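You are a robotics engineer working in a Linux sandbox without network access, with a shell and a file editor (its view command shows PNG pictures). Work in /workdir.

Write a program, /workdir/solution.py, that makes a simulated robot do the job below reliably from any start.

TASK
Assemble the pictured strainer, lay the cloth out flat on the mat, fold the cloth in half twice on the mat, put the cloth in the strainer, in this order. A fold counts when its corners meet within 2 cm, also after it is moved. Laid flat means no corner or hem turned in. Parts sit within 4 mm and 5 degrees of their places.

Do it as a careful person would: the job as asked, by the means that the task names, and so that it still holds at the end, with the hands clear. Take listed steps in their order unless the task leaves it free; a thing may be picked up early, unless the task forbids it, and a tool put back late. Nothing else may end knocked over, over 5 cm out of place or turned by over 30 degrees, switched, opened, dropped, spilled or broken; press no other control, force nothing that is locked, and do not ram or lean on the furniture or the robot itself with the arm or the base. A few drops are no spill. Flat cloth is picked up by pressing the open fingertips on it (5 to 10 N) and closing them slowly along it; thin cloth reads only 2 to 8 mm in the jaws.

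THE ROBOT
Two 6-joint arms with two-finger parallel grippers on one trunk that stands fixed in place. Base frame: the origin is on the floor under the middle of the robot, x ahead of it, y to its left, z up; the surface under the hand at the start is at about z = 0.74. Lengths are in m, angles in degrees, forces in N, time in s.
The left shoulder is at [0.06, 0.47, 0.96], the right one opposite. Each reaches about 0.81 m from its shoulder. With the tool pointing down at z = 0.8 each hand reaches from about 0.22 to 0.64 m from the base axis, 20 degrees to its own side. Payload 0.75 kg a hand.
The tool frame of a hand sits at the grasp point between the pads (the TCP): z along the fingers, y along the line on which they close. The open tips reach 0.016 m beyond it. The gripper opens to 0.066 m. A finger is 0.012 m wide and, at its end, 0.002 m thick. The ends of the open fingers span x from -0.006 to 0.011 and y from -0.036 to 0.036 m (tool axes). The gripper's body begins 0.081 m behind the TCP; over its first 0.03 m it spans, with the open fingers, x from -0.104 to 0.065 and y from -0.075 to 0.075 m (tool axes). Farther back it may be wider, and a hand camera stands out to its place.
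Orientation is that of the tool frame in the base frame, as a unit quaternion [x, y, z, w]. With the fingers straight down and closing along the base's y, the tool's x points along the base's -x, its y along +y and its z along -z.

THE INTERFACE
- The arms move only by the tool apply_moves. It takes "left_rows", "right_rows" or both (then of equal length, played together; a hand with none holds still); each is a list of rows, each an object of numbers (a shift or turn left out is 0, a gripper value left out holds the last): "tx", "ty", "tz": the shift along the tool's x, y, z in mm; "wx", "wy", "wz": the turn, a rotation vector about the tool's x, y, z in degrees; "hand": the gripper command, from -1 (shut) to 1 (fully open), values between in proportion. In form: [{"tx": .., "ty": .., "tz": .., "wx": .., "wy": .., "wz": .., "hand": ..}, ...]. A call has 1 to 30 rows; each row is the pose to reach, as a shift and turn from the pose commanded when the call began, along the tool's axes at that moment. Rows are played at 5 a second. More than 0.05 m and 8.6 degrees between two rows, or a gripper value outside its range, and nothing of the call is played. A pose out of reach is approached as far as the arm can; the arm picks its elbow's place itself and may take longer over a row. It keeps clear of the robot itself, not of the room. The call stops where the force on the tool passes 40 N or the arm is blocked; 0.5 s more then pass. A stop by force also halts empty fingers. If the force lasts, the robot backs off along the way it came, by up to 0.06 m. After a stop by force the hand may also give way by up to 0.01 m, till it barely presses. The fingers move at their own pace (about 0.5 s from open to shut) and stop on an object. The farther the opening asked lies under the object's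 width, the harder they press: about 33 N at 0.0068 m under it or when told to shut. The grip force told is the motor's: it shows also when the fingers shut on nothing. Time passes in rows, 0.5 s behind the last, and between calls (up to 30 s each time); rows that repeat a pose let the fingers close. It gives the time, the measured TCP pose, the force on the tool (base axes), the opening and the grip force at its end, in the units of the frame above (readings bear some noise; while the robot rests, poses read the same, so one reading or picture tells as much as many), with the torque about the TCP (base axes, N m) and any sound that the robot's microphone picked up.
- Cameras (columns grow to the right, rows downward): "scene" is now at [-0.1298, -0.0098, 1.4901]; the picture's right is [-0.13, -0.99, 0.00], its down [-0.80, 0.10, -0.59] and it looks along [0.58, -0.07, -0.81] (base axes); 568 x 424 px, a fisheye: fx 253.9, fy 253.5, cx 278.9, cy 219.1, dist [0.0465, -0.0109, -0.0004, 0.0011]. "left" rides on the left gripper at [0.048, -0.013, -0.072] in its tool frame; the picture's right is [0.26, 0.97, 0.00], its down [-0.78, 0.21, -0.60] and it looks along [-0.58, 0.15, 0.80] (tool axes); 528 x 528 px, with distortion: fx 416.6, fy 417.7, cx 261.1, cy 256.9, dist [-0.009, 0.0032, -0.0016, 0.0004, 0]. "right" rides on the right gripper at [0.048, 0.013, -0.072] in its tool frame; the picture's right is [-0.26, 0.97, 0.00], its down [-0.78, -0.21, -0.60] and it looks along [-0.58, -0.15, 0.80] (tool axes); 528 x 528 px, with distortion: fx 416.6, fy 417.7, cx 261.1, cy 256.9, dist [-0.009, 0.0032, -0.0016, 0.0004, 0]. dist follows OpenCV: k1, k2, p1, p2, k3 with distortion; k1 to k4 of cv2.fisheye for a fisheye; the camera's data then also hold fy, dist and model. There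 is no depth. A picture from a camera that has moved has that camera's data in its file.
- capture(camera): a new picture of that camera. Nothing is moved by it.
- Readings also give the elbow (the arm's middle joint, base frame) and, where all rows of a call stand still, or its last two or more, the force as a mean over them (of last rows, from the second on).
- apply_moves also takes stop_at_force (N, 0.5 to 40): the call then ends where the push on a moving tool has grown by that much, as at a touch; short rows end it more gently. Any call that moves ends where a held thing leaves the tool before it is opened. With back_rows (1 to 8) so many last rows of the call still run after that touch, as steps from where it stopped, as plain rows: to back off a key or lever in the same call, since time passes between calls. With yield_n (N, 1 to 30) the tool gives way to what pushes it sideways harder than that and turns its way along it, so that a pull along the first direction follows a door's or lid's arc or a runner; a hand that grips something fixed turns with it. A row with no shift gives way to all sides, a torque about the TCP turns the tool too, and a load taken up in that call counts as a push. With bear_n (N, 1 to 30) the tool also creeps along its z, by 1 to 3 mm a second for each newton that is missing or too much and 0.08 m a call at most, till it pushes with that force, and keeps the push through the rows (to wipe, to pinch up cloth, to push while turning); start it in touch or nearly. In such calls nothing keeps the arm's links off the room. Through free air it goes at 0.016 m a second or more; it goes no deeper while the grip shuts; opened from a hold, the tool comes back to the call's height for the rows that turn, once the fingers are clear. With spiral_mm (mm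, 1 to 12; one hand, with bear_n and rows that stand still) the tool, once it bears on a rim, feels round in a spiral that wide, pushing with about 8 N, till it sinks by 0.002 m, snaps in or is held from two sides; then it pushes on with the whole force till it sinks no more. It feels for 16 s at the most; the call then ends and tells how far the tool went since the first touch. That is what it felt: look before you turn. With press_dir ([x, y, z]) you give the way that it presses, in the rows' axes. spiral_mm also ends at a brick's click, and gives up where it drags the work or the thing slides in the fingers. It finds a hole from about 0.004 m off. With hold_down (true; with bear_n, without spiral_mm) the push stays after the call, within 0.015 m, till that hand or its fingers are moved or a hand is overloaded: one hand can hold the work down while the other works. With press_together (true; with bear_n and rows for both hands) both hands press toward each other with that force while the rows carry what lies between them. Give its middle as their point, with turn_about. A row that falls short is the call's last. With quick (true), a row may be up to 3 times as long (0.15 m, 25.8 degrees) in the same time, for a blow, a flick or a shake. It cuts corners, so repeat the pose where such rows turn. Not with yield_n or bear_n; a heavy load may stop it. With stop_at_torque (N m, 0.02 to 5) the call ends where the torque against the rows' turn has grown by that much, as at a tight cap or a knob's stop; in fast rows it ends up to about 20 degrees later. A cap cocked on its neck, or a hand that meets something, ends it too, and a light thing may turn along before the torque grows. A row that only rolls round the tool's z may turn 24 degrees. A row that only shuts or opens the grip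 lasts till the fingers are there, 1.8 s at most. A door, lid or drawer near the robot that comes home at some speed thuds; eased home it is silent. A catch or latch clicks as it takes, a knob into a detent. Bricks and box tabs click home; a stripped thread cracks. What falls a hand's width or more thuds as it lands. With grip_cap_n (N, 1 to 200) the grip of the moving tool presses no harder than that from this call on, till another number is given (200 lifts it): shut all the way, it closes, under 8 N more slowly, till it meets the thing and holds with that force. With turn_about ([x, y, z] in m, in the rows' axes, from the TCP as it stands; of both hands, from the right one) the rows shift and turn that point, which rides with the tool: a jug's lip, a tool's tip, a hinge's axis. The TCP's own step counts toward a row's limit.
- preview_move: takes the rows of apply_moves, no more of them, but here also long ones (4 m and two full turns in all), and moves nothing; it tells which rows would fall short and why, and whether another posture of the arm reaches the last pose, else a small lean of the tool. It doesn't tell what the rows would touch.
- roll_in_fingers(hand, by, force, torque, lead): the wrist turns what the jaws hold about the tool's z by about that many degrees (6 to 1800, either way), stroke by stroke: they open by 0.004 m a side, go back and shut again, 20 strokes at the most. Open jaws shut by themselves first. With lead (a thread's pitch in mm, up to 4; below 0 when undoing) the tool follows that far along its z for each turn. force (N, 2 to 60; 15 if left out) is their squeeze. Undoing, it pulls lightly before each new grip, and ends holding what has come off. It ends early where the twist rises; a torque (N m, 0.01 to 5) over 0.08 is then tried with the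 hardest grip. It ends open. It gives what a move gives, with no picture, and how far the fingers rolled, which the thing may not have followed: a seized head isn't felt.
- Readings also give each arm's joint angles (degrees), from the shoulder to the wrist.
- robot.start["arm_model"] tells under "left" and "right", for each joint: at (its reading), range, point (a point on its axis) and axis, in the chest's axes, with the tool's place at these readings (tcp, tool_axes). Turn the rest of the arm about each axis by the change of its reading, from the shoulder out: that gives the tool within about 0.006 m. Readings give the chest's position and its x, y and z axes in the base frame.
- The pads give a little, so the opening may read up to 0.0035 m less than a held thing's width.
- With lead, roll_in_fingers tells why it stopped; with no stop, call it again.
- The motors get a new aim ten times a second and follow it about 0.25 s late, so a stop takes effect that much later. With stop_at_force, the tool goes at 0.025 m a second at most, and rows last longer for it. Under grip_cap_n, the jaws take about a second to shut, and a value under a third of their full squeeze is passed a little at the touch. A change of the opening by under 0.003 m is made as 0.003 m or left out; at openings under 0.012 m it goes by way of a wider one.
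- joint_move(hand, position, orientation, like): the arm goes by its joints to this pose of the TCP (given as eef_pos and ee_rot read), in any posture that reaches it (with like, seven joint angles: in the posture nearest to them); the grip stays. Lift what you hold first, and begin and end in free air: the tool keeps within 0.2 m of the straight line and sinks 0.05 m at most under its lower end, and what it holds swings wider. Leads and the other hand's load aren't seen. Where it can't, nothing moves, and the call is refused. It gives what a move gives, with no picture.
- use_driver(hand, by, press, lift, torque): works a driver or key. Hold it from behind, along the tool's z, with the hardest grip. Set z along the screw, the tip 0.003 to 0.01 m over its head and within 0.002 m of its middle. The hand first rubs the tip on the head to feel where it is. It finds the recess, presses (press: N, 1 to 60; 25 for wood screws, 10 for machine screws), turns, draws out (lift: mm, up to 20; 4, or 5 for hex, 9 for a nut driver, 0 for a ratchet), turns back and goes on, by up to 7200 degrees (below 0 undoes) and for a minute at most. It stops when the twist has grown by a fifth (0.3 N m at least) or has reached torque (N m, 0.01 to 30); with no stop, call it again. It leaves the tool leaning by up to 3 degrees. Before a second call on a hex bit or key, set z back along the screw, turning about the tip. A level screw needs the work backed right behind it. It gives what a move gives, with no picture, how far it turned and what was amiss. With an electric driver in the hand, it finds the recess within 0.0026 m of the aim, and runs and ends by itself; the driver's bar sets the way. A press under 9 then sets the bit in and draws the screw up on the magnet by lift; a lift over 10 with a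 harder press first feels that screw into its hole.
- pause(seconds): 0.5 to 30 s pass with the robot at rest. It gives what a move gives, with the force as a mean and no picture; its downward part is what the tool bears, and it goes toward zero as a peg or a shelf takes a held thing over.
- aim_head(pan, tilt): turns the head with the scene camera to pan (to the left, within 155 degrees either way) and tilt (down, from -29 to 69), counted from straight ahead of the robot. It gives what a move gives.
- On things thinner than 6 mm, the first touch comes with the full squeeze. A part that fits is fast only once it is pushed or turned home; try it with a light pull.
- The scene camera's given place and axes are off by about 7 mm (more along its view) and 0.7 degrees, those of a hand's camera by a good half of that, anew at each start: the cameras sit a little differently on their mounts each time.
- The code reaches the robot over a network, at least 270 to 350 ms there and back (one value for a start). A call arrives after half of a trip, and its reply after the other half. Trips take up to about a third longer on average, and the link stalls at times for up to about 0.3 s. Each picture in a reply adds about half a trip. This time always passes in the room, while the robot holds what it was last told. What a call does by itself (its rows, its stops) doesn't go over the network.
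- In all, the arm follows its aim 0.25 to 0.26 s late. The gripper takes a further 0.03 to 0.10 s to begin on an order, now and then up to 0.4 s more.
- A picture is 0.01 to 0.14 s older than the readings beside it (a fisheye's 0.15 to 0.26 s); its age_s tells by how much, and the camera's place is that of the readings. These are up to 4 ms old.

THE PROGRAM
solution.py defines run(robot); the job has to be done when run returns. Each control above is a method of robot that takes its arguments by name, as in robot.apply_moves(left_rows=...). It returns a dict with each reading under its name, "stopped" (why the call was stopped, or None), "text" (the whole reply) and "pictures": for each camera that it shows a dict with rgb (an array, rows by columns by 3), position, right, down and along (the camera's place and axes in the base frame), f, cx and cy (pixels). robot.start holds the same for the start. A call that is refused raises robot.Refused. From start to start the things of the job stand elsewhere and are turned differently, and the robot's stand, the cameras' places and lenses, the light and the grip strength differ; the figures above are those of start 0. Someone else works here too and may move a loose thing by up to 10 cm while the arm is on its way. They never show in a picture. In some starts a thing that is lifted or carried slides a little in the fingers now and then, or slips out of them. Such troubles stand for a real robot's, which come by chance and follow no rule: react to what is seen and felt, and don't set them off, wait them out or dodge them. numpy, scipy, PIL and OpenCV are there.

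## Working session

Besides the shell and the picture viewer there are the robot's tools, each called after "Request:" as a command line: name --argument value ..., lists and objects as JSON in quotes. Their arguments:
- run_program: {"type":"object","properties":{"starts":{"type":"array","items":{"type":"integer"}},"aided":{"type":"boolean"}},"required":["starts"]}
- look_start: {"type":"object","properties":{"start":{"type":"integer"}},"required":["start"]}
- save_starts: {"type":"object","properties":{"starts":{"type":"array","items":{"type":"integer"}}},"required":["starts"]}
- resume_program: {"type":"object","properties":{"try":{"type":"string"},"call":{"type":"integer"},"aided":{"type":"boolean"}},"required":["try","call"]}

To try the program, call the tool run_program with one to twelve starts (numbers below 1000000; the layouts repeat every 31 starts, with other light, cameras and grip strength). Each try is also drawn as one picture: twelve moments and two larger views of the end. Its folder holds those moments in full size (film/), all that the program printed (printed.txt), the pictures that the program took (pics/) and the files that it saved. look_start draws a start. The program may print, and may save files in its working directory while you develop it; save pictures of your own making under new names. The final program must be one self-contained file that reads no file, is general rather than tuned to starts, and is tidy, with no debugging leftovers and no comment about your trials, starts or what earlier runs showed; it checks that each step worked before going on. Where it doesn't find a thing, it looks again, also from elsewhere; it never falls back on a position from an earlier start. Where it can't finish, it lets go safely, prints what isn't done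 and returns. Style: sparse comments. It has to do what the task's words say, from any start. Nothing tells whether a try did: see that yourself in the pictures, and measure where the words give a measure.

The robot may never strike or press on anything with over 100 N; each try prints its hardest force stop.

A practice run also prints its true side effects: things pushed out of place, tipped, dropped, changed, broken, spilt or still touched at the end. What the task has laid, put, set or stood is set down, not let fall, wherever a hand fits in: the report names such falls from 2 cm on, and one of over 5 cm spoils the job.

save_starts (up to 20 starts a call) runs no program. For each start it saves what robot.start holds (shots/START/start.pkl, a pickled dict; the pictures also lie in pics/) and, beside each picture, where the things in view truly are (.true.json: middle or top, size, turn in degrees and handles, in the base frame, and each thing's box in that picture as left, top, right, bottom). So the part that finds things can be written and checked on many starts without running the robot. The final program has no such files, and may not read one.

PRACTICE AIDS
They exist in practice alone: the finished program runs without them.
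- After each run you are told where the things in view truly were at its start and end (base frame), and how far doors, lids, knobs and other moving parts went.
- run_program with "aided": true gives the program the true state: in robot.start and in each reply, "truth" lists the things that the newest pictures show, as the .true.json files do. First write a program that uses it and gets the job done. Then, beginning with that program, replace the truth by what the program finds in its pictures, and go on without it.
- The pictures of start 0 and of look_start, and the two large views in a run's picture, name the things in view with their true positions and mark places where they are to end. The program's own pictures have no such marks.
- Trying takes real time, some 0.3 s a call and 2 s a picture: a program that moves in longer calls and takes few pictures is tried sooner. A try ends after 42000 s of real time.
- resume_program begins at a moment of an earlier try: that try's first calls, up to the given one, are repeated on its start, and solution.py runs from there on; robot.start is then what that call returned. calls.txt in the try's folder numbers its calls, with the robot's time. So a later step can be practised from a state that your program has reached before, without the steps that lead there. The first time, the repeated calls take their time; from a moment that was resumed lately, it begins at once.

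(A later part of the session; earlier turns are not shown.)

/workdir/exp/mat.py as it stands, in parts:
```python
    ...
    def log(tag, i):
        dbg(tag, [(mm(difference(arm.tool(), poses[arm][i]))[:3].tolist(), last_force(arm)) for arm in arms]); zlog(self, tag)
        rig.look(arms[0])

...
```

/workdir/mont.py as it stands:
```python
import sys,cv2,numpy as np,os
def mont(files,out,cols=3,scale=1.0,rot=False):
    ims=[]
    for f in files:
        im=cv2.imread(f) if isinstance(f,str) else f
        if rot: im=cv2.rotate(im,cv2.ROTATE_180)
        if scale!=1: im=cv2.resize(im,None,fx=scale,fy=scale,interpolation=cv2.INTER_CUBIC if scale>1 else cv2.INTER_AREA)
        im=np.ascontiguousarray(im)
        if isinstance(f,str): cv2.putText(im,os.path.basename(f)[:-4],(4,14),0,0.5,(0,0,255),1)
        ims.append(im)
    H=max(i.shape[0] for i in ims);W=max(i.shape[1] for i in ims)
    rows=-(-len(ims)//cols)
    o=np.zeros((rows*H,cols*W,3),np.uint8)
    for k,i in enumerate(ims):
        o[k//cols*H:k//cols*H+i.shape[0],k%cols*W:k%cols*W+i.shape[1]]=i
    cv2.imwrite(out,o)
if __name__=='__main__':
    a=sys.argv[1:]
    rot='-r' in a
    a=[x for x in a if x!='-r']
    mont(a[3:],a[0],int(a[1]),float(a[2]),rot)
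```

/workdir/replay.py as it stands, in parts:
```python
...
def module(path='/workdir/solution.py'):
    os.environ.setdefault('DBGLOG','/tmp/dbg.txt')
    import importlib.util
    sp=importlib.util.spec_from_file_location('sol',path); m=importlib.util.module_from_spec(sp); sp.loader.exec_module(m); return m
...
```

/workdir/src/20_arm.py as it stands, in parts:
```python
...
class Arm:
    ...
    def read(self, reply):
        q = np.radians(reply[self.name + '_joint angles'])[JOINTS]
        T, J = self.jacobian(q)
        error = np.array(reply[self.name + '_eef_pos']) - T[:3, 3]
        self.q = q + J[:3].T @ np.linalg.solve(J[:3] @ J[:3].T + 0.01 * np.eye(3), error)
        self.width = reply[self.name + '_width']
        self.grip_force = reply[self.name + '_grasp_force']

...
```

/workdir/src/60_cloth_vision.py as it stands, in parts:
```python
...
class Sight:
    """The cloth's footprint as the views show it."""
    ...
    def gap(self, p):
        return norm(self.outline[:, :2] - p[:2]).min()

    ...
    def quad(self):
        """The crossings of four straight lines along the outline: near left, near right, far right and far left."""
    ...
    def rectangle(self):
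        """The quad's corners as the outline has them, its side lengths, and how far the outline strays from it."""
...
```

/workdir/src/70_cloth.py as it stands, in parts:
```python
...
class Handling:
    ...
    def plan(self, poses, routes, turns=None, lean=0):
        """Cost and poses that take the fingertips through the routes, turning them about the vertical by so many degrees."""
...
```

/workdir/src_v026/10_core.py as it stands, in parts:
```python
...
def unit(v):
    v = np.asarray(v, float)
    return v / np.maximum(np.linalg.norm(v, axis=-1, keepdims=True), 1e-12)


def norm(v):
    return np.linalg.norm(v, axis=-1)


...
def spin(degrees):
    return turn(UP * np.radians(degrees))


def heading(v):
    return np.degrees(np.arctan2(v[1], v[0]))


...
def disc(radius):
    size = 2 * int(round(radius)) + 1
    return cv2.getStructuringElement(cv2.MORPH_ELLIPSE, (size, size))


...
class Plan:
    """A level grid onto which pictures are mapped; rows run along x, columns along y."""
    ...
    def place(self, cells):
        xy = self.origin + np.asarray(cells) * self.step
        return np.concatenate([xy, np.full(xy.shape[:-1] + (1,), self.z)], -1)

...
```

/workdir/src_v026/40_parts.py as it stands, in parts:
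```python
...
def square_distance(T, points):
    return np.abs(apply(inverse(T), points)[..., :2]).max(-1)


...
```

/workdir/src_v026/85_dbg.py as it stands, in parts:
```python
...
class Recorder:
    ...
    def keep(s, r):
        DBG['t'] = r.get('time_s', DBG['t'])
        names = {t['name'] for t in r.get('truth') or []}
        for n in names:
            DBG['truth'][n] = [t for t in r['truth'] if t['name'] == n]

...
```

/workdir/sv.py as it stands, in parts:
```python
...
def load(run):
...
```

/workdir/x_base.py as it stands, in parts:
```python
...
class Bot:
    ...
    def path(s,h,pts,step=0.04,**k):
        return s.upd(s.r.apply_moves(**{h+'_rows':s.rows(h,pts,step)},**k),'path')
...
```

```bash
cd /workdir && cat src/40_parts.py src/30_calibration.py
```

```text
# ---------------------------------------------------------------- the parts of the strainer

def mirrored(*boxes):
    """The boxes and their mirror images in y."""
    return list(boxes) + [[(a[0], -b[1], a[2]), (b[0], -a[1], b[2])] for a, b in boxes]


def frame(outer, inner, low, high):
    return mirrored([(-outer, inner, low), (outer, outer, high)]) + [
        [(inner, -outer, low), (outer, outer, high)], [(-outer, -outer, low), (-inner, outer, high)]]


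def off_notches(p):
    return (np.abs(p[:, :2]).min(1) < 100) & ((np.abs(p[:, 0]) > 100) | (np.abs(wrap(p[:, 0], 75)) > 13))


def lit_blue(view):
    return blueness(view) + view.light


def lit_wood(view):
    return 0.5 * woodiness(view) + view.light


# Each part's origin is in the middle of its underside. Rails and notches run along y.
DISH = Shape(frame(120, 113, 0, 50), blueness)
DISH_RIM = Shape([[(-120, -120, 47.5), (120, 120, 48)], [(-118, -118, 48), (118, 118, 50)]], lit_blue, off_notches)
RAIL = Shape([[(-8, -136, 8), (8, 136, 24)]] + mirrored([(-8, 122, 0), (8, 136, 8)], [(-8, 110, 24), (8, 136, 34)]), woodiness)
SIEVE = Shape(frame(108, 101, 0, 36), woodiness, lambda p: (np.abs(p[:, :2]).max(1) > 107) & ((p[:, 2] > 1) | off_notches(p)))
SIEVE_RIM = Shape(frame(108, 101, 35.5, 36), lit_wood, lambda p: (p[:, 2] > 35.9) & (np.abs(p[:, :2]).max(1) < 102))
RAIL_SEATS = [pose([x, 0, 0.034]) for x in (-0.075, 0, 0.075)]
SIEVE_SEAT = pose([0, 0, 0.051])
MESH_HEIGHT = 0.011
ASKEW = np.r_[0.01, 0.01, 0.01, np.radians([8, 8, 4])]


def dish_in(views, centre, half_x, half_y):
    plan = Plan(at(centre, TABLE + 0.04), half_x, half_y, 0.004)
    image = cv2.morphologyEx(hull(plan, views, blueness), cv2.MORPH_CLOSE, disc(5))
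    bands = [(1, 0, 116, 0, 116), (-0.4, 128, 148, 0, 116), (-0.4, 0, 116, 128, 148)]
    return best_pose(plan, *search(plan, image, bands, range(-42, 45, 3)))


def find_dish(rig, rails):
    """The dish's pose, and a picture from above it. The rails are those seated on it."""
    for tilt in (45, 52):
        rig.take(rig.robot.aim_head(pan=0, tilt=tilt))
        T, score = dish_in([rig.look()], [0.48, -0.2], 0.26, 0.5)
        if score > 0.3:
            views = rig.look_at(rig.right, at(T[:3, 3], 0.79), 0, -18, 0.37, -0.2)
            guesses = [shifted(T, [dx, 0, 0]) for dx in ((0, -0.03, 0.03, -0.06, 0.06) if rails else (0,))]
            T, agree = max((fit([DISH_RIM], views, S, ON_TABLE, (0.02, 0.01, 0.004, 0.002), [(RAIL, S @ seat) for seat in rails])
                            for S in guesses), key=lambda found: found[1])
            dbg('dish', score, agree, T[:3, 3], heading(T[:, 0]), truth('stoneware dish'))  # DBG
            if agree > 0.4:
                return T, views
            rig.park(rig.right)
    raise Failed('the dish was not found')


def rail_guesses(views, plan, alike, allowed, least):
    """Poses at which a long wooden bar shows at the plan's height, with their scores, the likeliest first."""
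    image = hull(plan, views, woodiness, alike)
    dbg_image(f'rails{plan.z:.3f}', np.uint8(image * 255))  # DBG
    bands = [(1, 0, 5, 0, 132), (-0.5, 14, 20, 0, 132), (-0.2, 0, 6, 142, 156)]
    score, angle = search(plan, image, bands, np.arange(-90, 90, 1.5))
    score[~allowed | (plan.points[..., 0] < 0.25)] = 0
    while score.max() > least:
        T, value = best_pose(plan, score, angle, plan.z - 0.018)
        score[np.all(np.abs(apply(inverse(T), plan.points)[..., :2]) < [0.014, 0.2], -1)] = 0
        yield T, value


def square_distance(T, points):
    return np.abs(apply(inverse(T), points)[..., :2]).max(-1)


def rails_on_table(views, dish, mat, count, others):
    plan = Plan([0.58, dish[1, 3], TABLE + 0.018], 0.42, 0.42, 0.002)
    rails = []
    guesses = rail_guesses(views, plan, [(MAT, mat)], square_distance(dish, plan.points) > 0.125, 0.45)
    for T, score in itertools.islice(guesses, count + 3):
        T, agree = fit([RAIL], views, T, ON_TABLE, (0.008, 0.004, 0.002), others + [(RAIL, S) for S in rails])
        dbg('rail', score, agree, T[:3, 3], heading(T[:, 0]))  # DBG
        if agree > 0.3 and square_distance(dish, apply(T, RAIL.points)).min() > 0.112:
            rails.append(T)
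        if len(rails) == count:
            break
    return rails


def rail_on_dish(views, dish, mat, others):
    """A rail that has fallen on the dish, or None."""
    best = 0.85, None
    for height in (0.046, 0.058, 0.034, 0.022):
        plan = Plan(dish[:3, 3] + UP * (height + 0.018), 0.3, 0.3, 0.002)
        guesses = rail_guesses(views, plan, [(MAT, mat)] + others[1:], square_distance(dish, plan.points) < 0.19, 0.25)
        for T, score in itertools.islice(guesses, 2):
            T, agree = fit([RAIL], views, T, ASKEW, (0.016, 0.012, 0.008, 0.004, 0.002), others)
            dbg('fallen', height, score, agree, T[:3, 3], heading(T[:, 0]), T[:3, 2])  # DBG
            best = max(best, (score + agree, T), key=lambda found: found[0])
    return best[1]


def find_sieve(views, centre, z, half=0.3):
    """The sieve's pose, up to a quarter turn, where it stands at height z."""
    plan = Plan(at(centre, z + 0.036), half, half, 0.002)
    light, wood, seen = plan.map(views[0], views[0].light, woodiness(views[0]))
    ridge = ramp(light - cv2.morphologyEx(light, cv2.MORPH_ERODE, disc(4)), 0.1, 0.5) * wood * seen
    bands = [(0.5, 101, 108, 0, 104), (0.5, 0, 104, 101, 108), (-0.5, 0, 85, 0, 85)]
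    T, score = best_pose(plan, *search(plan, ridge, bands, np.arange(-45, 45, 1.5)), z)
    T, agree = fit([SIEVE_RIM], views, T, ON_TABLE, (0.006, 0.003, 0.002))
    dbg_image('sieve', np.uint8(ridge * 255))  # DBG
    dbg('sieve', score, agree, T[:3, 3], heading(T[:, 0]), truth('strainer'))  # DBG
    return T if score > 0.3 and agree > 0.5 else None


def notch_contrast(views, sieve):
    """How much darker or less wooden the notches' places are than the wall beside them, on the walls at +y and -y."""
    values = [0.0]
    for view, side in itertools.product(views, (1, -1)):
        if side * apply(inverse(sieve), view.eye)[1] < 0.16:
            continue
        for x in (-75, 0, 75):
            spots = [[[x + dx + fine, 108 * side, z] for fine in (-3, 0, 3) for z in (2.5, 4, 5.5)] for dx in (0, -17, 17)]
            pixels = view.project(apply(sieve, np.array(spots) / 1000))
            if view.sample(~view.hidden, pixels).min() > 0.99:
                notch, before, after = view.sample(view.light + 2 * view.red, pixels).mean(1)
                values.append(min(before, after) - notch)
    return np.median(values[1:] or values)


# ---------------------------------------------------------------- calibration on the mat

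ON_TABLE = [0.02, 0.02, 1e-5, 1e-5, 1e-5, 0.1]
MAT = Shape([[(-175, -175, -4), (175, 175, 0)]], woodiness, lambda p: np.abs(p[:, :2]).min(1) < 155, spacing=10)
MAT_OFF_SIEVE = Shape(MAT.boxes * 1000, woodiness, lambda p: (np.abs(p[:, :2]).min(1) < 155) & (p[:, 1] < 140), spacing=10)
MAT_HALF = 0.175
MAT_COLOUR = np.exp([0.24, 0.0, -0.44])
# Point looked at (from the mat's middle, y toward the arm), yaw from the arm's bearing, lean, sideways lean, distance.
CALIBRATION_VIEWS = [(-0.02, 0.03, 0, 5, 0, 0.42), (-0.10, 0.10, -50, -15, 10, 0.30), (0.04, 0.08, 45, 0, -15, 0.30),
                     (-0.06, 0.02, 10, 25, 0, 0.24), (-0.08, 0.08, 95, -10, -20, 0.32), (0.03, 0.10, -90, -10, 22, 0.28),
                     (-0.10, 0.11, 0, -28, 0, 0.24), (0.00, 0.02, -35, 12, 25, 0.34)]


def find_mat(rig):
    for tilt in (45, 52, 38):
        rig.take(rig.robot.aim_head(pan=0, tilt=tilt))
        view = rig.look()
        plan = Plan([0.5, 0, MAT_TOP], 0.4, 0.7, 0.003)
        wood, _ = plan.map(view, woodiness(view))
        mask = largest(cv2.morphologyEx((wood > 0.5).astype(np.uint8), cv2.MORPH_OPEN, disc(13)))
        if mask.any():
            centre, size, angle = plan.box(mask)
            if np.abs(size - 2 * MAT_HALF).max() < 0.06:
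                return pose(centre, spin(wrap(angle, 90))), view
    raise Failed('the mat was not found')


def white_balance(views, mat):
    plan = Plan(mat[:3, 3], 0.13, 0.13, 0.01)
    colours = np.concatenate([rgb[seen] for rgb, seen in (plan.map(view, view.raw) for view in views)])
    colours = colours[(colours.max(1) < 245) & (colours.min(1) > 40)]
    if len(colours) < 50:
        return np.ones(3)
    return np.clip(MAT_COLOUR / np.median(colours / colours[:, 1:2], 0), 0.85, 1.15)


def cork_matches(views, mat, span):
    """Pairs of rays, from two views each, that meet the same spot of the mat's grain."""
    plan, half = Plan(mat[:3, 3], 0.19, 0.19, 0.0008), 20
    grain, clear, detail = [], [], []
    for view in views:
        grey, wood, seen = plan.map(view, view.raw[..., 1:].mean(2), woodiness(view))
        detail.append((view.eye[2] - MAT_TOP) / norm(plan.points - view.eye) ** 2)
        good = seen & (blur(wood, 2) > 0.3) & (detail[-1] > 1.2)
        grain.append((blur(grey, 1.2) - blur(grey, 5)) * good)
        clear.append(cv2.erode(good.astype(np.uint8), np.ones((2 * half + 7,) * 2)))
    spots = [[] for _ in views]
    pairs = []
    for i, j in itertools.product(range(62, plan.shape[0] - 61, 35), repeat=2):
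        seen = [k for k in range(len(views)) if clear[k][i, j]]
        if len(seen) < 2:
            continue
        first = max(seen, key=lambda k: detail[k][i, j])
        patch = grain[first][i - half:i + half + 1, j - half:j + half + 1]
        spots[first].append((i, j))
        for k in set(seen) - {first}:
            wide = half + span
            score = cv2.matchTemplate(grain[k][i - wide:i + wide + 1, j - wide:j + wide + 1], patch, cv2.TM_CCOEFF_NORMED)
            a, b = np.unravel_index(np.argmax(score), score.shape)
            if score[a, b] > 0.45 and 0 < min(a, b) and max(a, b) < 2 * span:
                fine = [(s[0] - s[2]) / (2 * (s[0] - 2 * s[1] + s[2]) - 1e-9) for s in (score[a - 1:a + 2, b], score[a, b - 1:b + 2])]
                spots[k].append((i + a - span + fine[0], j + b - span + fine[1]))
                pairs.append([(first, len(spots[first]) - 1), (k, len(spots[k]) - 1)])
    rays = [view.own_rays(view.project(plan.place(s))) if s else np.zeros((0, 3)) for view, s in zip(views, spots)]
    offsets = np.cumsum([0] + [len(s) for s in spots])
    return rays, np.array([[offsets[k] + n for k, n in pair] for pair in pairs], int).reshape(-1, 2)


def calibrate(rig):
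    """Find the errors of both arms and all cameras from pictures of the mat. Returns the mat's pose."""
    rig.park()
    mat, scene = find_mat(rig)
    rig.scene_balance = white_balance([scene], mat)
    views = []
    for arm in rig.arms:
        own = []
        for dx, dy, yaw, lean, sideways, distance in CALIBRATION_VIEWS:
            for inward in np.arange(0, 0.2, 0.02):
                target = mat[:3, 3] + [dx, dy * arm.side, 0]
                target -= toward(arm.bearing(target)) * inward
                look = arm.bearing(target) + yaw * arm.side
                R = turn(toward(look) * np.radians(-sideways * arm.side)) @ tool_down(look, lean)
                T = arm.viewpoint(target, R, distance)
                if arm.reach(T, margin=6) is not None:
                    rig.travel({arm: T})
                    own.append(rig.look(arm))
                    break
        rig.park(arm)
        brightest = np.sort([blur(view.raw.max(2), 1) for view in own], 0)[-2]
        arm.fingers = cv2.dilate(cv2.morphologyEx((brightest < 105).astype(np.uint8), cv2.MORPH_OPEN, disc(4)), disc(4)) > 0
        arm.balance = white_balance(own, mat)
        for view in own:
            view.hidden = arm.fingers
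            view.develop(arm.balance)
        views += own
    scene.develop(rig.scene_balance)

    def use(x):
        for arm, errors in zip(rig.arms, (x[:18], x[18:36])):
            arm.set_errors(errors * ERROR_SPREAD)
        for view in views:
            view.T = view.arm.tool(view.q) @ view.arm.mount
        rig.scene_error = x[36:42] * np.r_[[0.006] * 3, [0.01] * 3]
        scene.T = nudged(scene.given, rig.scene_error)
        return nudged(mat, np.r_[x[42:44] * 0.03, 0, 0, 0, x[44] * 0.05])

    def residuals(x):
        S = use(x)
        r = [misfit(view, S, edges) / 2 for view, edges in zip(views + [scene], outlines)]
        if len(pairs):
            spots = np.concatenate([view.land(own, MAT_TOP) for view, own in zip(views, rays)])
            r.append((spots[pairs[:, 0]] - spots[pairs[:, 1]])[:, :2].ravel() / 0.0008)
        return np.concatenate(r)

    x = np.zeros(45)
    x = x + DBG.get('x0', 0)  # DBG
    for coarse in (MAT_OFF_SIEVE, MAT, MAT_OFF_SIEVE, MAT):
        pairs = []
        for reach, span, scale in ((0.06, 0, 15), (0.04, 0, 6), (0.025, 0, 3), (0.012, 0, 2),
                                   (0.006, 24, 2), (0.004, 16, 1), (0.003, 6, 0.4)):
            S = use(x)
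            outlines = [(MAT if span else coarse).edges(view, S, reach, innermost=True) for view in views + [scene]]
            if span:
                rays, pairs = cork_matches(views, S, span)
            x = least_squares(residuals, x, scale, 3)
            dbg('calib', reach, len(pairs), np.median(np.abs(residuals(x))), np.percentile(np.abs(residuals(x)), 90))  # DBG
        if np.percentile(np.abs(residuals(x)), 90) < 1.2:
            break
    if np.median(np.abs(residuals(x))) > 0.6:
        raise Failed('the arms could not be calibrated on the mat')
    dbg('errors', x, use(x)[:3, 3])  # DBG
    return use(x)
```

```bash
cd /workdir && cat sp.py mkset.py sumr.py; ls runs | sed 's/_.*//' | uniq -c | tail -16; du -sh runs; df -h . | tail -1
```

```text
"""sp.py cols scale half RUN:p,p ... : plan views of the sights that end with these pictures, true corners marked with their height"""
import sv,sys,cv2,numpy as np
from mont import mont
m=sv.m; ims=[]; half=float(sys.argv[3])
for spec in sys.argv[4:]:
    run,idx=spec.split(':'); mat,get,S=sv.load(run)
    for p in map(int,idx.split(',')):
        i,vs,centre,c=[s for s in S if s[0]<=p][-1]
        views=[get(j) for j in vs]
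        plan=m.Plan(m.at((c.max(0)+c.min(0))/2,m.MAT_TOP),half,half,0.0007); im=np.ascontiguousarray(sv.mosaic(views,plan)[::-1,::-1])
        for k,q in enumerate(c):
            u=tuple(plan.shape[0]-1-int(x) for x in np.round(plan.cell(q))[::-1])
            cv2.circle(im,u,3,(255,0,0),-1); cv2.putText(im,str(int(1000*(q[2]-m.MAT_TOP))),tuple(np.add(u,4)),0,0.7,(255,0,0),2)
        cv2.putText(im,f'{run[4:].replace("start","s")} p{i}',(4,20),0,0.7,(0,0,255),2); ims.append(im)
mont(ims,'/workdir/v/a.png',int(sys.argv[1]),float(sys.argv[2]))
"""mkset.py RUN...: stores every sight of the runs (mask, maps, true corners) in set/"""
import sv,sys,glob,os,pickle,numpy as np,zlib
m=sv.m; m.dbg_sight=lambda s:None; os.makedirs('set',exist_ok=True)
for run in sys.argv[1:]:
  for d in sorted(glob.glob(f'runs/{run}_start*')):
    name=d[5:]
    if not os.path.exists(d+'/log.pkl') or os.path.exists(f'set/{name}.pkl'): continue
    try: mat,get,S=sv.load(name)
    except Exception as e: print(name,e); continue
    out=[]
    for i,vs,centre,c in S:
        if c is None or not vs: continue
        s=m.Sight([get(j) for j in vs],centre)
        if not s.found: continue
        out.append(dict(name=name,p=i,centre=centre,true=c,whole=s.whole,mask=s.mask,eyes=[v.eye for v in s.views],
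            maps=[(np.uint8(r*255),np.float16(l*s.mask),seen) for r,l,seen in s.maps]))
    open(f'set/{name}.pkl','wb').write(zlib.compress(pickle.dumps(out),1)); print(name,len(out),end='; ',flush=True)
"""sumr.py RUN [starts]: one line per cloth step"""
import sys,glob,re
import numpy as np
def detail(x):
    if float(x.split()[2])<0.75: return ''
    c=np.array(eval(re.search(r'(\[\[.*?\]\])',x)[1]),float); c=c[np.argsort((np.degrees(np.arctan2(*(c-c.mean(0))[:,1::-1].T))-90)%360)]
    n=np.linalg.norm; return ' [z %s sides %s shear %.1f]'%(' '.join('%d'%z for z in c[:,2]),' '.join('%d'%s for s in n(c-np.roll(c,-1,0),axis=1)),np.degrees((n(c[0]-c[2])-n(c[1]-c[3]))/382))
run=sys.argv[1]
ds=[f'runs/{run}_start{s}' for s in sys.argv[2:]] or sorted(glob.glob(f'runs/{run}_start*'),key=lambda d:int(d.split('start')[1]))
for d in ds:
    L=open(d+'/dbg.txt').read().split('\n'); line=''
    print('==',d)
    for l in L:
        m=re.match(r'\[(\d+) (\d+)s p(\d+)\] (.*)',l)
        if not m: continue
        n,t,p,x=m.groups(); w=x.split()
        if w[0]=='STATE':
            if line: print(line)
            line=f"{n}/p{p} open {w[2]}"+detail(x)
        elif w[0]=='CORNER': line+=f" C{w[1][0]} off{w[-2]}"
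        elif w[0]=='HEM': line+=f" H{w[1]}R{w[2]}"
        elif w[0]=='chosen': line+=' '+w[1]+'-'+w[2]
        elif w[0]=='hem': line+=' (%s %s %s)'%(w[1][:4],w[2][:3],re.search(r'\[(\d+, \d+)\]',x)[1])
        elif w[0]=='pinched': line+=' P'+'/'.join(str(round(float(v)*1000,1)) for v in re.findall(r"', ([\d.e-]+),",x))
        elif w[0]=='kite': line+=f" kite{w[2]}"
        elif w[0]=='tip': line+=' tip'+re.search(r'off (\d+) ([\d.]{3,4})',x)[0][3:]
        elif w[0]=='stretched': line+=f' str{w[1][:5]}>{w[2][:5]}'
        elif w[0]=='STEP': line+=' '+w[2][0]
        elif w[0]=='STOPPED': line+=' STOP:'+('arm' if 'other arm' in x else 'slip' if 'left the tool' in x else x[8:60])
        elif w[0] in('TROUBLE','NO'): line+=' !'+x[8:40]
        elif w[0]=='diagonal': line+=f' D{w[1]} {float(w[2])*1000:.0f}>{float(w[3])*1000:.0f}'
        elif w[0]=='smooth' and w[1]=='False': line+=' unreachable'
        elif w[0]=='SQUARED': print(line); line=f'{n}/p{p} '+x[:17]+detail(x)
        elif w[0] in('FLAT','FOLD1','FOLD2','STOWED','MOVED','PATTED'): print(line); line=f'{n}/p{p} '+(x[:14] if w[0]=='FLAT' else re.sub(r'(most \d+).*',r'\1',x)+' z'+str([c[2] for c in eval(re.findall(r'(\[\[[-\d, \[\]]*\]\])',x)[-1])]))
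    print(line)
     12 018
     12 019
     12 020
     10 021
      1 022
     10 023
     10 024
     10 025
     10 026
     10 027
      1 028
      1 029
     10 030
     10 031
     10 032
     10 033
5.1G	runs
/dev/vda        252G  6.9G   75G   9% /
```

```bash
cd /workdir && cat sv.py pp.py mont.py; ls set | sed 's/_.*//' | uniq -c; (time python3 mkset.py 026 027 030 031 032 033) 2>&1 | tail -5
```

```text
"""Offline access to the Sights of a run: sights(run) -> list of (pic index, views, centre, true corners)"""
import replay,pickle,numpy as np,cv2,sys,os
from pv import pics
m=replay.module()
def load(run):
    start,calls,notes=pickle.load(open(f'/workdir/runs/{run}/log.pkl','rb'))
    P=pics(run); metas=[(c,p) for call in calls if not isinstance(call[2],str) for c,p in call[2]['pictures'].items()]
    N={k['index']:k for t,n,k in notes if t=='view'}
    def raw(i):
        p=dict(metas[i-1][1]); p['rgb']=cv2.imread(P[i-1])[...,::-1].copy(); return p
    cache=f'/workdir/runs/{run}/cal.pkl'
    for t,n,k in notes:
        if t=='cal': pickle.dump((k['mat'],k['cams'],k['true_mat']),open(cache,'wb'))
    if not os.path.exists(cache):
        dbg=m.dbg; m.dbg=lambda *a:None; m.DBG['pics']=0
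        rec=m.Recorder(replay.Fake('/workdir/runs/'+run)); rig=m.Rig(rec); mat=m.calibrate(rig); m.dbg=dbg
        pickle.dump((mat,{a.name:(a.balance,a.fingers) for a in rig.arms}|{'scene':(rig.scene_balance,None)},np.array(m.truth('mat')[0]['top']) if m.truth('mat') else None),open(cache,'wb'))
    mat,cams,true_mat=pickle.load(open(cache,'rb'))
    def get(i):
        v=m.View(raw(i),*cams[metas[i-1][0]]); v.T=N[i]['T']; v.index=i; v.name=metas[i-1][0]; return v
    out=[]
    for t,n,k in notes:
        if t=='sight':
            c=m.apply(mat,np.array(k['cloth'][0]['own_corners'])-true_mat) if k['cloth'] else None
            out.append((k['views'][-1] if k['views'] else 0,k['views'],k['centre'],c))
    return mat,get,out
def mosaic(views,plan):
    best=np.zeros(plan.shape); im=np.zeros(plan.shape+(3,),np.float32)
    for v in views:
        rgb,dark,seen=plan.map(v,v.rgb,v.dark); q=seen*(dark<0.5)*(v.eye[2]-plan.z)/m.norm(plan.points-v.eye)**2
        if not best.any(): q=q*10
        im[q>best]=rgb[q>best]; best=np.maximum(best,q)
    return np.ascontiguousarray(np.uint8(np.clip(im,0,255))[...,::-1])
def draw(views,centre,c,label,half=0.22,extra=None):
    plan=m.Plan(m.at(centre,m.MAT_TOP),half,half,0.001); im=mosaic(views,plan)
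    pt=lambda p:tuple(int(x) for x in np.round(plan.cell(p))[::-1])
    if extra: extra(im,pt)
    im=np.ascontiguousarray(im[::-1,::-1]); pt2=lambda p:tuple(plan.shape[0]-1-x for x in pt(p))
    if c is not None:
        for k,p in enumerate(c): cv2.circle(im,pt2(p),3,(255,0,0),-1); cv2.putText(im,str(k),tuple(np.add(pt2(p),4)),0,0.5,(255,0,0),2)
    cv2.putText(im,label,(4,20),0,0.7,(0,0,255),2); return im
if __name__=='__main__':
    from mont import mont
    ims=[]
    for spec in sys.argv[3:]:
        run,idx=spec.split(':'); mat,get,S=load(run)
        for k in (range(len(S)) if idx=='*' else map(int,idx.split(','))):
            if k<len(S):
                i,vs,centre,c=S[k]; ims.append(draw([get(j) for j in vs],centre if c is None else (c.max(0)+c.min(0))/2,c,f'{run[4:].replace("start","s")} #{k} p{i}'))
    mont(ims,'/workdir/v/a.png',int(sys.argv[1]),float(sys.argv[2]))
"""pp.py cols scale RUN_startN:p,p ... : montage of my p-numbered pictures -> v/a.png (hand pictures turned upright with -r)"""
import sys,glob,cv2,numpy as np
rot='-r' in sys.argv; a=[x for x in sys.argv[1:] if x!='-r']; cols,scale=int(a[0]),float(a[1]); ims=[]
for spec in a[2:]:
    run,ps=spec.split(':'); fs=[f for f in sorted(glob.glob(f'runs/{run}/pics/*.png')) if not f.split('/')[-1].startswith('000')]
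    for p in ps.split(','):
        im=cv2.imread(fs[int(p)-1])
        if 'scene' in fs[int(p)-1]: im=cv2.resize(im[110:320,175:385],(528,528),interpolation=cv2.INTER_CUBIC)
        elif rot: im=np.ascontiguousarray(im[::-1,::-1])
        im=cv2.resize(im,None,fx=scale,fy=scale,interpolation=cv2.INTER_AREA); cv2.putText(im,f"{run.split('start')[1]}:p{p}",(4,16),0,0.55,(0,255,255),2); ims.append(im)
while len(ims)%cols: ims.append(ims[0]*0)
cv2.imwrite('v/a.png',np.vstack([np.hstack(ims[i:i+cols]) for i in range(0,len(ims),cols)]))
import sys,cv2,numpy as np,os
def mont(files,out,cols=3,scale=1.0,rot=False):
    ims=[]
    for f in files:
        im=cv2.imread(f) if isinstance(f,str) else f
        if rot: im=cv2.rotate(im,cv2.ROTATE_180)
        if scale!=1: im=cv2.resize(im,None,fx=scale,fy=scale,interpolation=cv2.INTER_CUBIC if scale>1 else cv2.INTER_AREA)
        im=np.ascontiguousarray(im)
        if isinstance(f,str): cv2.putText(im,os.path.basename(f)[:-4],(4,14),0,0.5,(0,0,255),1)
        ims.append(im)
    H=max(i.shape[0] for i in ims);W=max(i.shape[1] for i in ims)
    rows=-(-len(ims)//cols)
    o=np.zeros((rows*H,cols*W,3),np.uint8)
    for k,i in enumerate(ims):
        o[k//cols*H:k//cols*H+i.shape[0],k%cols*W:k%cols*W+i.shape[1]]=i
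    cv2.imwrite(out,o)
if __name__=='__main__':
    a=sys.argv[1:]
    rot='-r' in a
    a=[x for x in a if x!='-r']
    mont(a[3:],a[0],int(a[1]),float(a[2]),rot)
     12 018
     11 019
      9 020
      1 corners.dat
026_start0 14; 026_start10 12; 026_start11 16; 026_start2 15; 026_start3 18; 026_start4 11; 026_start6 8; 026_start7 16; 026_start8 16; 026_start9 19; 027_start0 14; 027_start1 16; 027_start10 22; 027_start11 17; 027_start3 9; 027_start4 14; 027_start5 14; 027_start7 17; 027_start8 17; 027_start9 16; 030_start0 15; 030_start1 15; 030_start2 15; 030_start3 13; 030_start4 11; 030_start5 12; 030_start6 14; 030_start7 13; 030_start8 15; 030_start9 14; 031_start1 16; 031_start10 12; 031_start11 15; 031_start3 18; 031_start4 14; 031_start5 8; 031_start6 12; 031_start7 17; 031_start8 9; 031_start9 19; 032_start10 12; 032_start11 19; 032_start2 13; 032_start3 11; 032_start4 10; 032_start5 9; 032_start6 15; 032_start7 12; 032_start8 10; 032_start9 10; 033_start0 21; 033_start10 12; 033_start2 12; 033_start3 14; 033_start4 17; 033_start5 13; 033_start6 12; 033_start7 19; 033_start8 16; 033_start9 17; 
real	5m10.925s
user	2m46.636s
sys	2m19.031s
```

```bash
cd /workdir && cat > ds2.py <<'E'
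"""sights(runs): stored sights as Sight objects, with .name, .p, .true, .open"""
import replay,pickle,zlib,glob,numpy as np,cv2,os
m=replay.module()
def sights(runs,keep=lambda a:True):
    for run in runs:
        for f in sorted(glob.glob(f'set/{run}_start*.pkl')):
            name=f[4:-4]; g=f'set/{name}.open'
            if not os.path.exists(g):
                notes=pickle.load(open(f'runs/{name}/log.pkl','rb'))[2]
                pickle.dump({k['views'][-1]:k['cloth'][0]['lies_open'] for t,n,k in notes if t=='sight' and k['cloth'] and k['views']},open(g,'wb'))
            op=pickle.load(open(g,'rb')); mat=pickle.load(open(f'runs/{name}/cal.pkl','rb'))[0]
            for d in pickle.loads(zlib.decompress(open(f,'rb').read())):
                area=d['mask'].sum()*1e-6/m.SIDE**2
                if not keep(area): continue
                s=m.Sight.__new__(m.Sight); s.plan=plan=m.Plan(d['centre']+m.UP*0.001,0.3,0.3,0.001); s.mask=d['mask']; s.area=area
                s.maps=[(r/255,np.float32(l),seen) for r,l,seen in d['maps']]; s.red,seen=np.max([(r*k,k) for r,_,k in s.maps],0)
                s.outline=plan.place(cv2.findContours(np.uint8(s.mask),0,1)[0][0][:,0,::-1]); s.points=plan.points[s.mask]
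                s.found=True; s.whole=d['whole']; s.middle=(s.points.min(0)+s.points.max(0))/2; s.seen=cv2.erode(np.uint8(seen),m.disc(3),borderValue=0)
                s.name,s.p,s.true,s.open,s.mat,s.eyes=name,d['p'],d['true'],op[d['p']],mat,d['eyes']
                yield s
E
cat > an45.py <<'E'
from ds2 import *
rows=[]
for s in sights(['026','027','030','031','032','033'],lambda a:a>0.88):
    c=s.true; ts=m.norm(c-np.roll(c,-1,0)); q=s.quad(); corners,sides,stray=s.rectangle()
    ids=[np.argmin(m.norm(c[:,:2]-p[:2])) for p in q]
    miss=[s.gap(p) for p in q]; off=[m.norm(c[i,:2]-p[:2]) for i,p in zip(ids,q)]
    rows.append(dict(name=s.name,p=s.p,open=s.open,ts=ts,area=s.area,sides=sides,stray=stray,miss=np.array(miss),off=np.array(off),z=c[ids,2]-m.MAT_TOP,whole=s.whole,margin=m.MAT_HALF-m.square_distance(s.mat,c).max()))
pickle.dump(rows,open('/tmp/flat.pkl','wb'))
I=lambda v:' '.join('%3d'%round(1000*x) for x in np.atleast_1d(v))
print(len(rows))
for r in sorted(rows,key=lambda r:r['ts'].min())[::3]:
    print(r['name'].replace('start','s').ljust(8),'p%2d'%r['p'],'open %.2f'%r['open'],'min',I(r['ts'].min()),'| area %.3f'%r['area'],'sides',I(r['sides'].min()),'stray',I(r['stray']),'miss',I(r['miss']),'| off',I(r['off']),'z',I(r['z']),'mat',I(r['margin']),'' if r['whole'] else 'part')
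E
python3 an45.py
```

```text
200
027_s5   p15 open 0.86 min 169 | area 0.904 sides 221 stray  24 miss   7   5   5  24 | off  17   5   3  94 z  -1   1  13   1 mat  -6 
026_s6   p11 open 0.84 min 179 | area 0.889 sides 233 stray  13 miss  13   5   1   8 | off  18  42  37  25 z  16   5  25  17 mat  14 
031_s5   p19 open 0.83 min 195 | area 0.887 sides 234 stray  21 miss  21   5   5   6 | off  31   5  31  14 z   9   1  22   8 mat  24 
026_s6   p15 open 0.83 min 207 | area 0.887 sides 206 stray  17 miss   8   4   3   9 | off   6   4  13   8 z  -3   1   1  11 mat  -6 
032_s9   p13 open 0.89 min 209 | area 0.936 sides 243 stray   9 miss   1   0   2   7 | off  17  23   7  21 z  26  16   6   1 mat  22 
031_s5   p15 open 0.91 min 216 | area 0.919 sides 257 stray  47 miss  23   6  13   1 | off  35   5  38   9 z  15   1   4  19 mat  16 
031_s5   p13 open 0.92 min 222 | area 0.966 sides 257 stray  20 miss  20   5  11   2 | off  29   4  35   8 z  15   1   2  10 mat  25 
027_s4   p11 open 0.90 min 234 | area 0.950 sides 245 stray  14 miss   5   4   2   7 | off   3   2  19  16 z  11   4  21  20 mat  12 
026_s0   p11 open 0.90 min 243 | area 0.945 sides 240 stray  37 miss  11   6   1   3 | off  10   6  19  23 z  12   1  22  18 mat  10 
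033_s9   p19 open 0.96 min 247 | area 1.023 sides 268 stray  10 miss   5   4   1   5 | off   5   3   7  22 z   1   1   3  25 mat  12 part
033_s4   p 9 open 0.97 min 248 | area 1.018 sides 268 stray  14 miss   3  14   3   2 | off   2  14  10   6 z  10  19   1   3 mat  10 
026_s8   p11 open 0.96 min 249 | area 1.019 sides 260 stray   7 miss   7   4   3   2 | off   4   5   9  14 z   1   2  15   1 mat   2 part
033_s6   p20 open 0.97 min 250 | area 1.049 sides 274 stray   9 miss   2   4   3   6 | off   3   4  14  28 z   1   1  12  16 mat  18 
032_s9   p15 open 0.93 min 251 | area 1.003 sides 266 stray  15 miss  12   4   9   3 | off  12   4   8  14 z  16   1   1   7 mat  29 
027_s3   p 9 open 0.96 min 252 | area 1.004 sides 266 stray  10 miss   5   5   1   3 | off   6   4  13   5 z   1  11   6   1 mat  11 
032_s10  p15 open 0.97 min 253 | area 1.035 sides 272 stray  18 miss  18   1   1   6 | off  16   1   3  14 z  18   1   2  16 mat  -4 
032_s7   p23 open 0.97 min 254 | area 1.038 sides 269 stray   8 miss   4   8   5   5 | off   5   8  12  17 z   5  10  13  12 mat  10 part
031_s9   p15 open 0.95 min 254 | area 1.019 sides 266 stray   8 miss   3   5   5   4 | off   2   4   8   9 z  10   3   1   1 mat  10 
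033_s8   p15 open 0.94 min 255 | area 0.992 sides 252 stray   7 miss   5   6   2   1 | off   3   6   2  17 z   1   5  12   1 mat  11 part
032_s3   p16 open 0.98 min 255 | area 1.039 sides 269 stray   9 miss   9   3   4   1 | off   9   2   8  18 z  16   1   1  15 mat  14 
026_s8   p17 open 0.97 min 255 | area 1.022 sides 262 stray   5 miss   3   3   3   3 | off   5   4   4  14 z   1   2   8   1 mat   1 
026_s7   p18 open 0.97 min 256 | area 1.030 sides 270 stray  10 miss   3   5   4   3 | off   4   5  10  14 z   2   9   2  18 mat  -1 
032_s7   p13 open 0.97 min 256 | area 1.042 sides 272 stray  10 miss   3   9   1  10 | off   3  10   3  22 z   9   8   7  18 mat  14 part
027_s3   p11 open 0.97 min 257 | area 1.011 sides 269 stray   9 miss   4   2   1   3 | off   5   2  12   2 z   1  10   3   1 mat  10 
033_s6   p22 open 0.96 min 258 | area 1.053 sides 272 stray   8 miss   3   3   2   1 | off   3   5  18  18 z   1   1  18  15 mat   7 
031_s6   p 9 open 0.96 min 258 | area 1.021 sides 267 stray   9 miss   3   8   0   8 | off   2   6   2  19 z   8  11   7  11 mat  10 
027_s9   p16 open 0.94 min 259 | area 1.032 sides 265 stray  13 miss   5   4   1   5 | off   4   3   4  17 z   9   1  12  24 mat  10 
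030_s4   p17 open 0.97 min 259 | area 1.062 sides 274 stray   6 miss   3   4   1   4 | off   2   2  10  18 z   1   1  12  13 mat  11 
027_s1   p23 open 0.98 min 260 | area 1.038 sides 272 stray   6 miss   5   1   4   2 | off   5   2  12   5 z   1   2  12   4 mat -20 
030_s3   p13 open 0.98 min 260 | area 1.032 sides 269 stray   9 miss   2   5   7   7 | off   3   5   2  14 z   2   1   9   1 mat   7 
031_s4   p21 open 0.99 min 261 | area 1.049 sides 273 stray   7 miss   3   1   1   7 | off   3   2   2  18 z  -1   1   5  11 mat  -5 
031_s6   p11 open 0.97 min 261 | area 1.024 sides 269 stray   7 miss   3   6   3   7 | off   1   6   2  15 z   7  10   4  11 mat  10 
027_s0   p20 open 0.98 min 261 | area 1.033 sides 270 stray   7 miss   3   7   3   0 | off   3   6  11   0 z   1  10  11   1 mat   6 
026_s0   p13 open 0.97 min 261 | area 1.030 sides 270 stray   9 miss   4   4   2   5 | off   1   6   4   7 z   1   1  11   1 mat  15 part
030_s2   p24 open 0.95 min 261 | area 1.006 sides 268 stray   8 miss   2   2   1   4 | off   4   4   3   6 z  -3   5  11   1 mat -17 
033_s8   p19 open 0.97 min 262 | area 1.026 sides 265 stray   7 miss   3   2   2   3 | off   3   2   0  12 z   1   5   8   2 mat   6 
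032_s6   p16 open 0.97 min 262 | area 1.030 sides 265 stray   6 miss   3   5   3   3 | off   2   5   9   3 z   1   7   1   6 mat  10 
033_s9   p27 open 0.99 min 263 | area 1.050 sides 264 stray   6 miss   3   2   1   2 | off   2   3   5  10 z   1  12  11  10 mat   1 
030_s6   p21 open 0.97 min 263 | area 1.025 sides 267 stray  10 miss   2   0   1   7 | off   1   2   6  16 z  -3   1   6  18 mat -28 
027_s9   p18 open 0.96 min 264 | area 1.047 sides 267 stray   6 miss   4   2   2   4 | off   4   1   4   9 z   9   1  11  14 mat   9 
026_s7   p22 open 0.99 min 264 | area 1.045 sides 274 stray   7 miss   2   4   0   1 | off   3   4   4   8 z   1   9   4  14 mat  -5 
027_s8   p13 open 0.97 min 264 | area 1.016 sides 268 stray   7 miss   4   4   1   5 | off   3   5   3   7 z   1   1   2   2 mat  -2 part
031_s1   p22 open 0.96 min 264 | area 1.013 sides 268 stray  12 miss   4   8   3   1 | off   4   6   1   6 z   7   9   8   4 mat   2 
031_s6   p13 open 1.00 min 265 | area 1.056 sides 274 stray   6 miss   3   4   2   6 | off   2   6   1  14 z   8  10   4  11 mat   2 
033_s10  p13 open 0.98 min 265 | area 1.036 sides 271 stray   7 miss   5   6   5   7 | off   3   7   4   9 z  10  15   3   1 mat  -5 part
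030_s9   p21 open 1.00 min 265 | area 1.056 sides 273 stray   9 miss   1   5   1   2 | off   3   2   3  17 z   4   8   1   1 mat   3 
026_s10  p11 open 0.98 min 266 | area 1.038 sides 271 stray   6 miss   3   5   0   6 | off   2   5   4   7 z   1   1   2   1 mat  10 
030_s6   p23 open 0.99 min 267 | area 1.049 sides 271 stray   9 miss   1   2   0   6 | off   2   3   6  13 z  -3   2   6  13 mat -27 
030_s3   p15 open 0.98 min 267 | area 1.042 sides 270 stray  11 miss   1   5   5   7 | off   3   4   4   7 z   2   1   7   1 mat  -2 
031_s8   p13 open 0.98 min 267 | area 1.034 sides 273 stray   6 miss   0   5   2   2 | off   3   6   2   3 z   1   4  10   2 mat  -5 
033_s0   p19 open 0.99 min 268 | area 1.054 sides 275 stray   6 miss   3   2   6   3 | off   1   2   7   8 z   1   1   1   6 mat   1 part
026_s0   p17 open 0.99 min 268 | area 1.047 sides 273 stray   5 miss   2   1   1   5 | off   1   2   3   7 z   1   1   4   1 mat   9 part
026_s7   p24 open 1.00 min 268 | area 1.059 sides 274 stray   9 miss   9   4   5   3 | off   3   3   7   7 z   1   9   4  14 mat  -9 part
030_s9   p23 open 0.98 min 268 | area 1.050 sides 271 stray  10 miss   1   3   0   0 | off   3   1   1  12 z   3   8   1   1 mat  -1 
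026_s4   p17 open 1.00 min 269 | area 1.065 sides 275 stray   6 miss   0   1   1   1 | off   1   2   6  10 z   1   1   9  13 mat   6 
031_s9   p17 open 0.98 min 270 | area 1.047 sides 273 stray   6 miss   2   3   5   1 | off   2   2   4   3 z   5   3   1   1 mat   8 part
033_s10  p17 open 0.99 min 270 | area 1.047 sides 274 stray   7 miss   4   6   4   5 | off   2   7   3   6 z  10  13   3   1 mat -10 part
026_s11  p18 open 0.99 min 270 | area 1.043 sides 271 stray   5 miss   1   3   4   2 | off   1   2   7   3 z   1   3   3   7 mat  -3 
030_s8   p15 open 0.98 min 270 | area 1.042 sides 271 stray   5 miss   0   3   4   3 | off   4   4   6   3 z   3   1   1   1 mat  -6 
031_s7   p22 open 1.00 min 271 | area 1.055 sides 276 stray   4 miss   2   1   1   2 | off   1   1   4   2 z   2   1   6   3 mat -15 
026_s3   p28 open 0.99 min 271 | area 1.052 sides 270 stray   5 miss   0   1   5   3 | off   5   1   6   7 z  -1   2   1   8 mat -14 
026_s10  p13 open 0.99 min 272 | area 1.047 sides 272 stray   4 miss   2   4   0   1 | off   1   4   4   0 z   1   1   2   1 mat   7 
031_s7   p26 open 0.99 min 272 | area 1.045 sides 273 stray   4 miss   0   1   2   1 | off   1   1   4   2 z  -1  -2   6   3 mat -20 
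027_s8   p19 open 0.99 min 272 | area 1.046 sides 272 stray   4 miss   1   2   0   3 | off   2   3   1   3 z   1   1   2   1 mat  -7 
026_s11  p20 open 1.00 min 273 | area 1.052 sides 274 stray   5 miss   2   3   2   2 | off   1   2   3   3 z   1   3   3   6 mat  -8 part
031_s8   p15 open 1.00 min 274 | area 1.050 sides 274 stray  10 miss  10   1   1   0 | off   1   1   0   1 z   1   4   7   2 mat -12 part
030_s7   p19 open 1.00 min 274 | area 1.059 sides 275 stray   5 miss   1   2   1   1 | off   2   1   2   1 z   1  -3   3   1 mat -27 part
```

```bash
cd /workdir && cat > an46.py <<'E'
from ds2 import *
I=lambda v:' '.join('%3d'%round(1000*x) for x in np.atleast_1d(v))
rows=[]; last=None
for s in sights(['026','027','030','031','032','033'],lambda a:0.44<a<0.66):
    c=s.true; pairs=min(([(0,1),(3,2)],[(0,3),(1,2)]),key=lambda P:sum(m.norm(c[a]-c[b]) for a,b in P))
    e=np.array([c[a]-c[b] for a,b in pairs])
    if m.norm(e).max()>0.07 or last is not None and np.abs(last-c).max()<0.004: continue
    last=c; q=s.quad(); mids=np.array([(c[a]+c[b])/2 for a,b in pairs])
    k=min(range(4),key=lambda k:min(m.norm(np.roll(q,-k,0)[[0,3]]-M).sum() for M in (mids,mids[::-1]))) 
    k2=min(range(4),key=lambda k:min(m.norm(np.roll(q,-k,0)[[0,3]]-M).sum() for M in (mids,mids[::-1])))
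    q=np.roll(q,-k,0)
    if m.norm(q[0]-mids[0])>m.norm(q[0]-mids[1]): e=e[::-1]
    along=m.unit(q[2]-q[1]); across=m.spin(90)@along
    u,v=((s.outline-q[1])@np.c_[along,across]).T; L=m.norm(q[2]-q[1])
    W=[np.median(v[(v>0.07)&(np.abs(u-t)<0.015)])-np.median(v[(v<0.07)&(np.abs(u-t)<0.015)]) for t in (0.035,L/2,L-0.035)]
    Ls=[np.median(u[(u>L/2)&(np.abs(v-t)<0.012)])-np.median(u[(u<L/2)&(np.abs(v-t)<0.012)]) for t in (0.025,0.07,0.11)]
    rows.append((np.hypot(e@along,e@across).max(),s.name.replace('start','s').ljust(8)+' p%2d'%s.p+' along '+I(e@along)+' across '+I(e@across)+' z '+I(e[:,2])+' | area %.3f'%s.area+' W '+I(W)+' L '+I(Ls)+' stray '+I(s.rectangle()[2])+' dir %4d'%m.heading(along)+('' if s.whole else ' part')))
for r in sorted(rows): print('%2d'%(r[0]*1000),r[1])
E
python3 an46.py 2>&1 | grep -v Warn
```

```text
  return _methods._mean(a, axis=axis, dtype=dtype,
  ret = ret.dtype.type(ret / rcount)
Traceback (most recent call last):
  File "/workdir/an46.py", line 17, in <module>
    rows.append((np.hypot(e@along,e@across).max(),s.name.replace('start','s').ljust(8)+' p%2d'%s.p+' along '+I(e@along)+' across '+I(e@across)+' z '+I(e[:,2])+' | area %.3f'%s.area+' W '+I(W)+' L '+I(Ls)+' stray '+I(s.rectangle()[2])+' dir %4d'%m.heading(along)+('' if s.whole else ' part')))
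                                                                                                                                                                                           ~^^^
  File "/workdir/an46.py", line 2, in <lambda>
    I=lambda v:' '.join('%3d'%round(1000*x) for x in np.atleast_1d(v))
               ~~~~~~~~^^^^^^^^^^^^^^^^^^^^^^^^^^^^^^^^^^^^^^^^^^^^^^^
  File "/workdir/an46.py", line 2, in <genexpr>
    I=lambda v:' '.join('%3d'%round(1000*x) for x in np.atleast_1d(v))
                              ~~~~~^^^^^^^^
ValueError: cannot convert float NaN to integer
```

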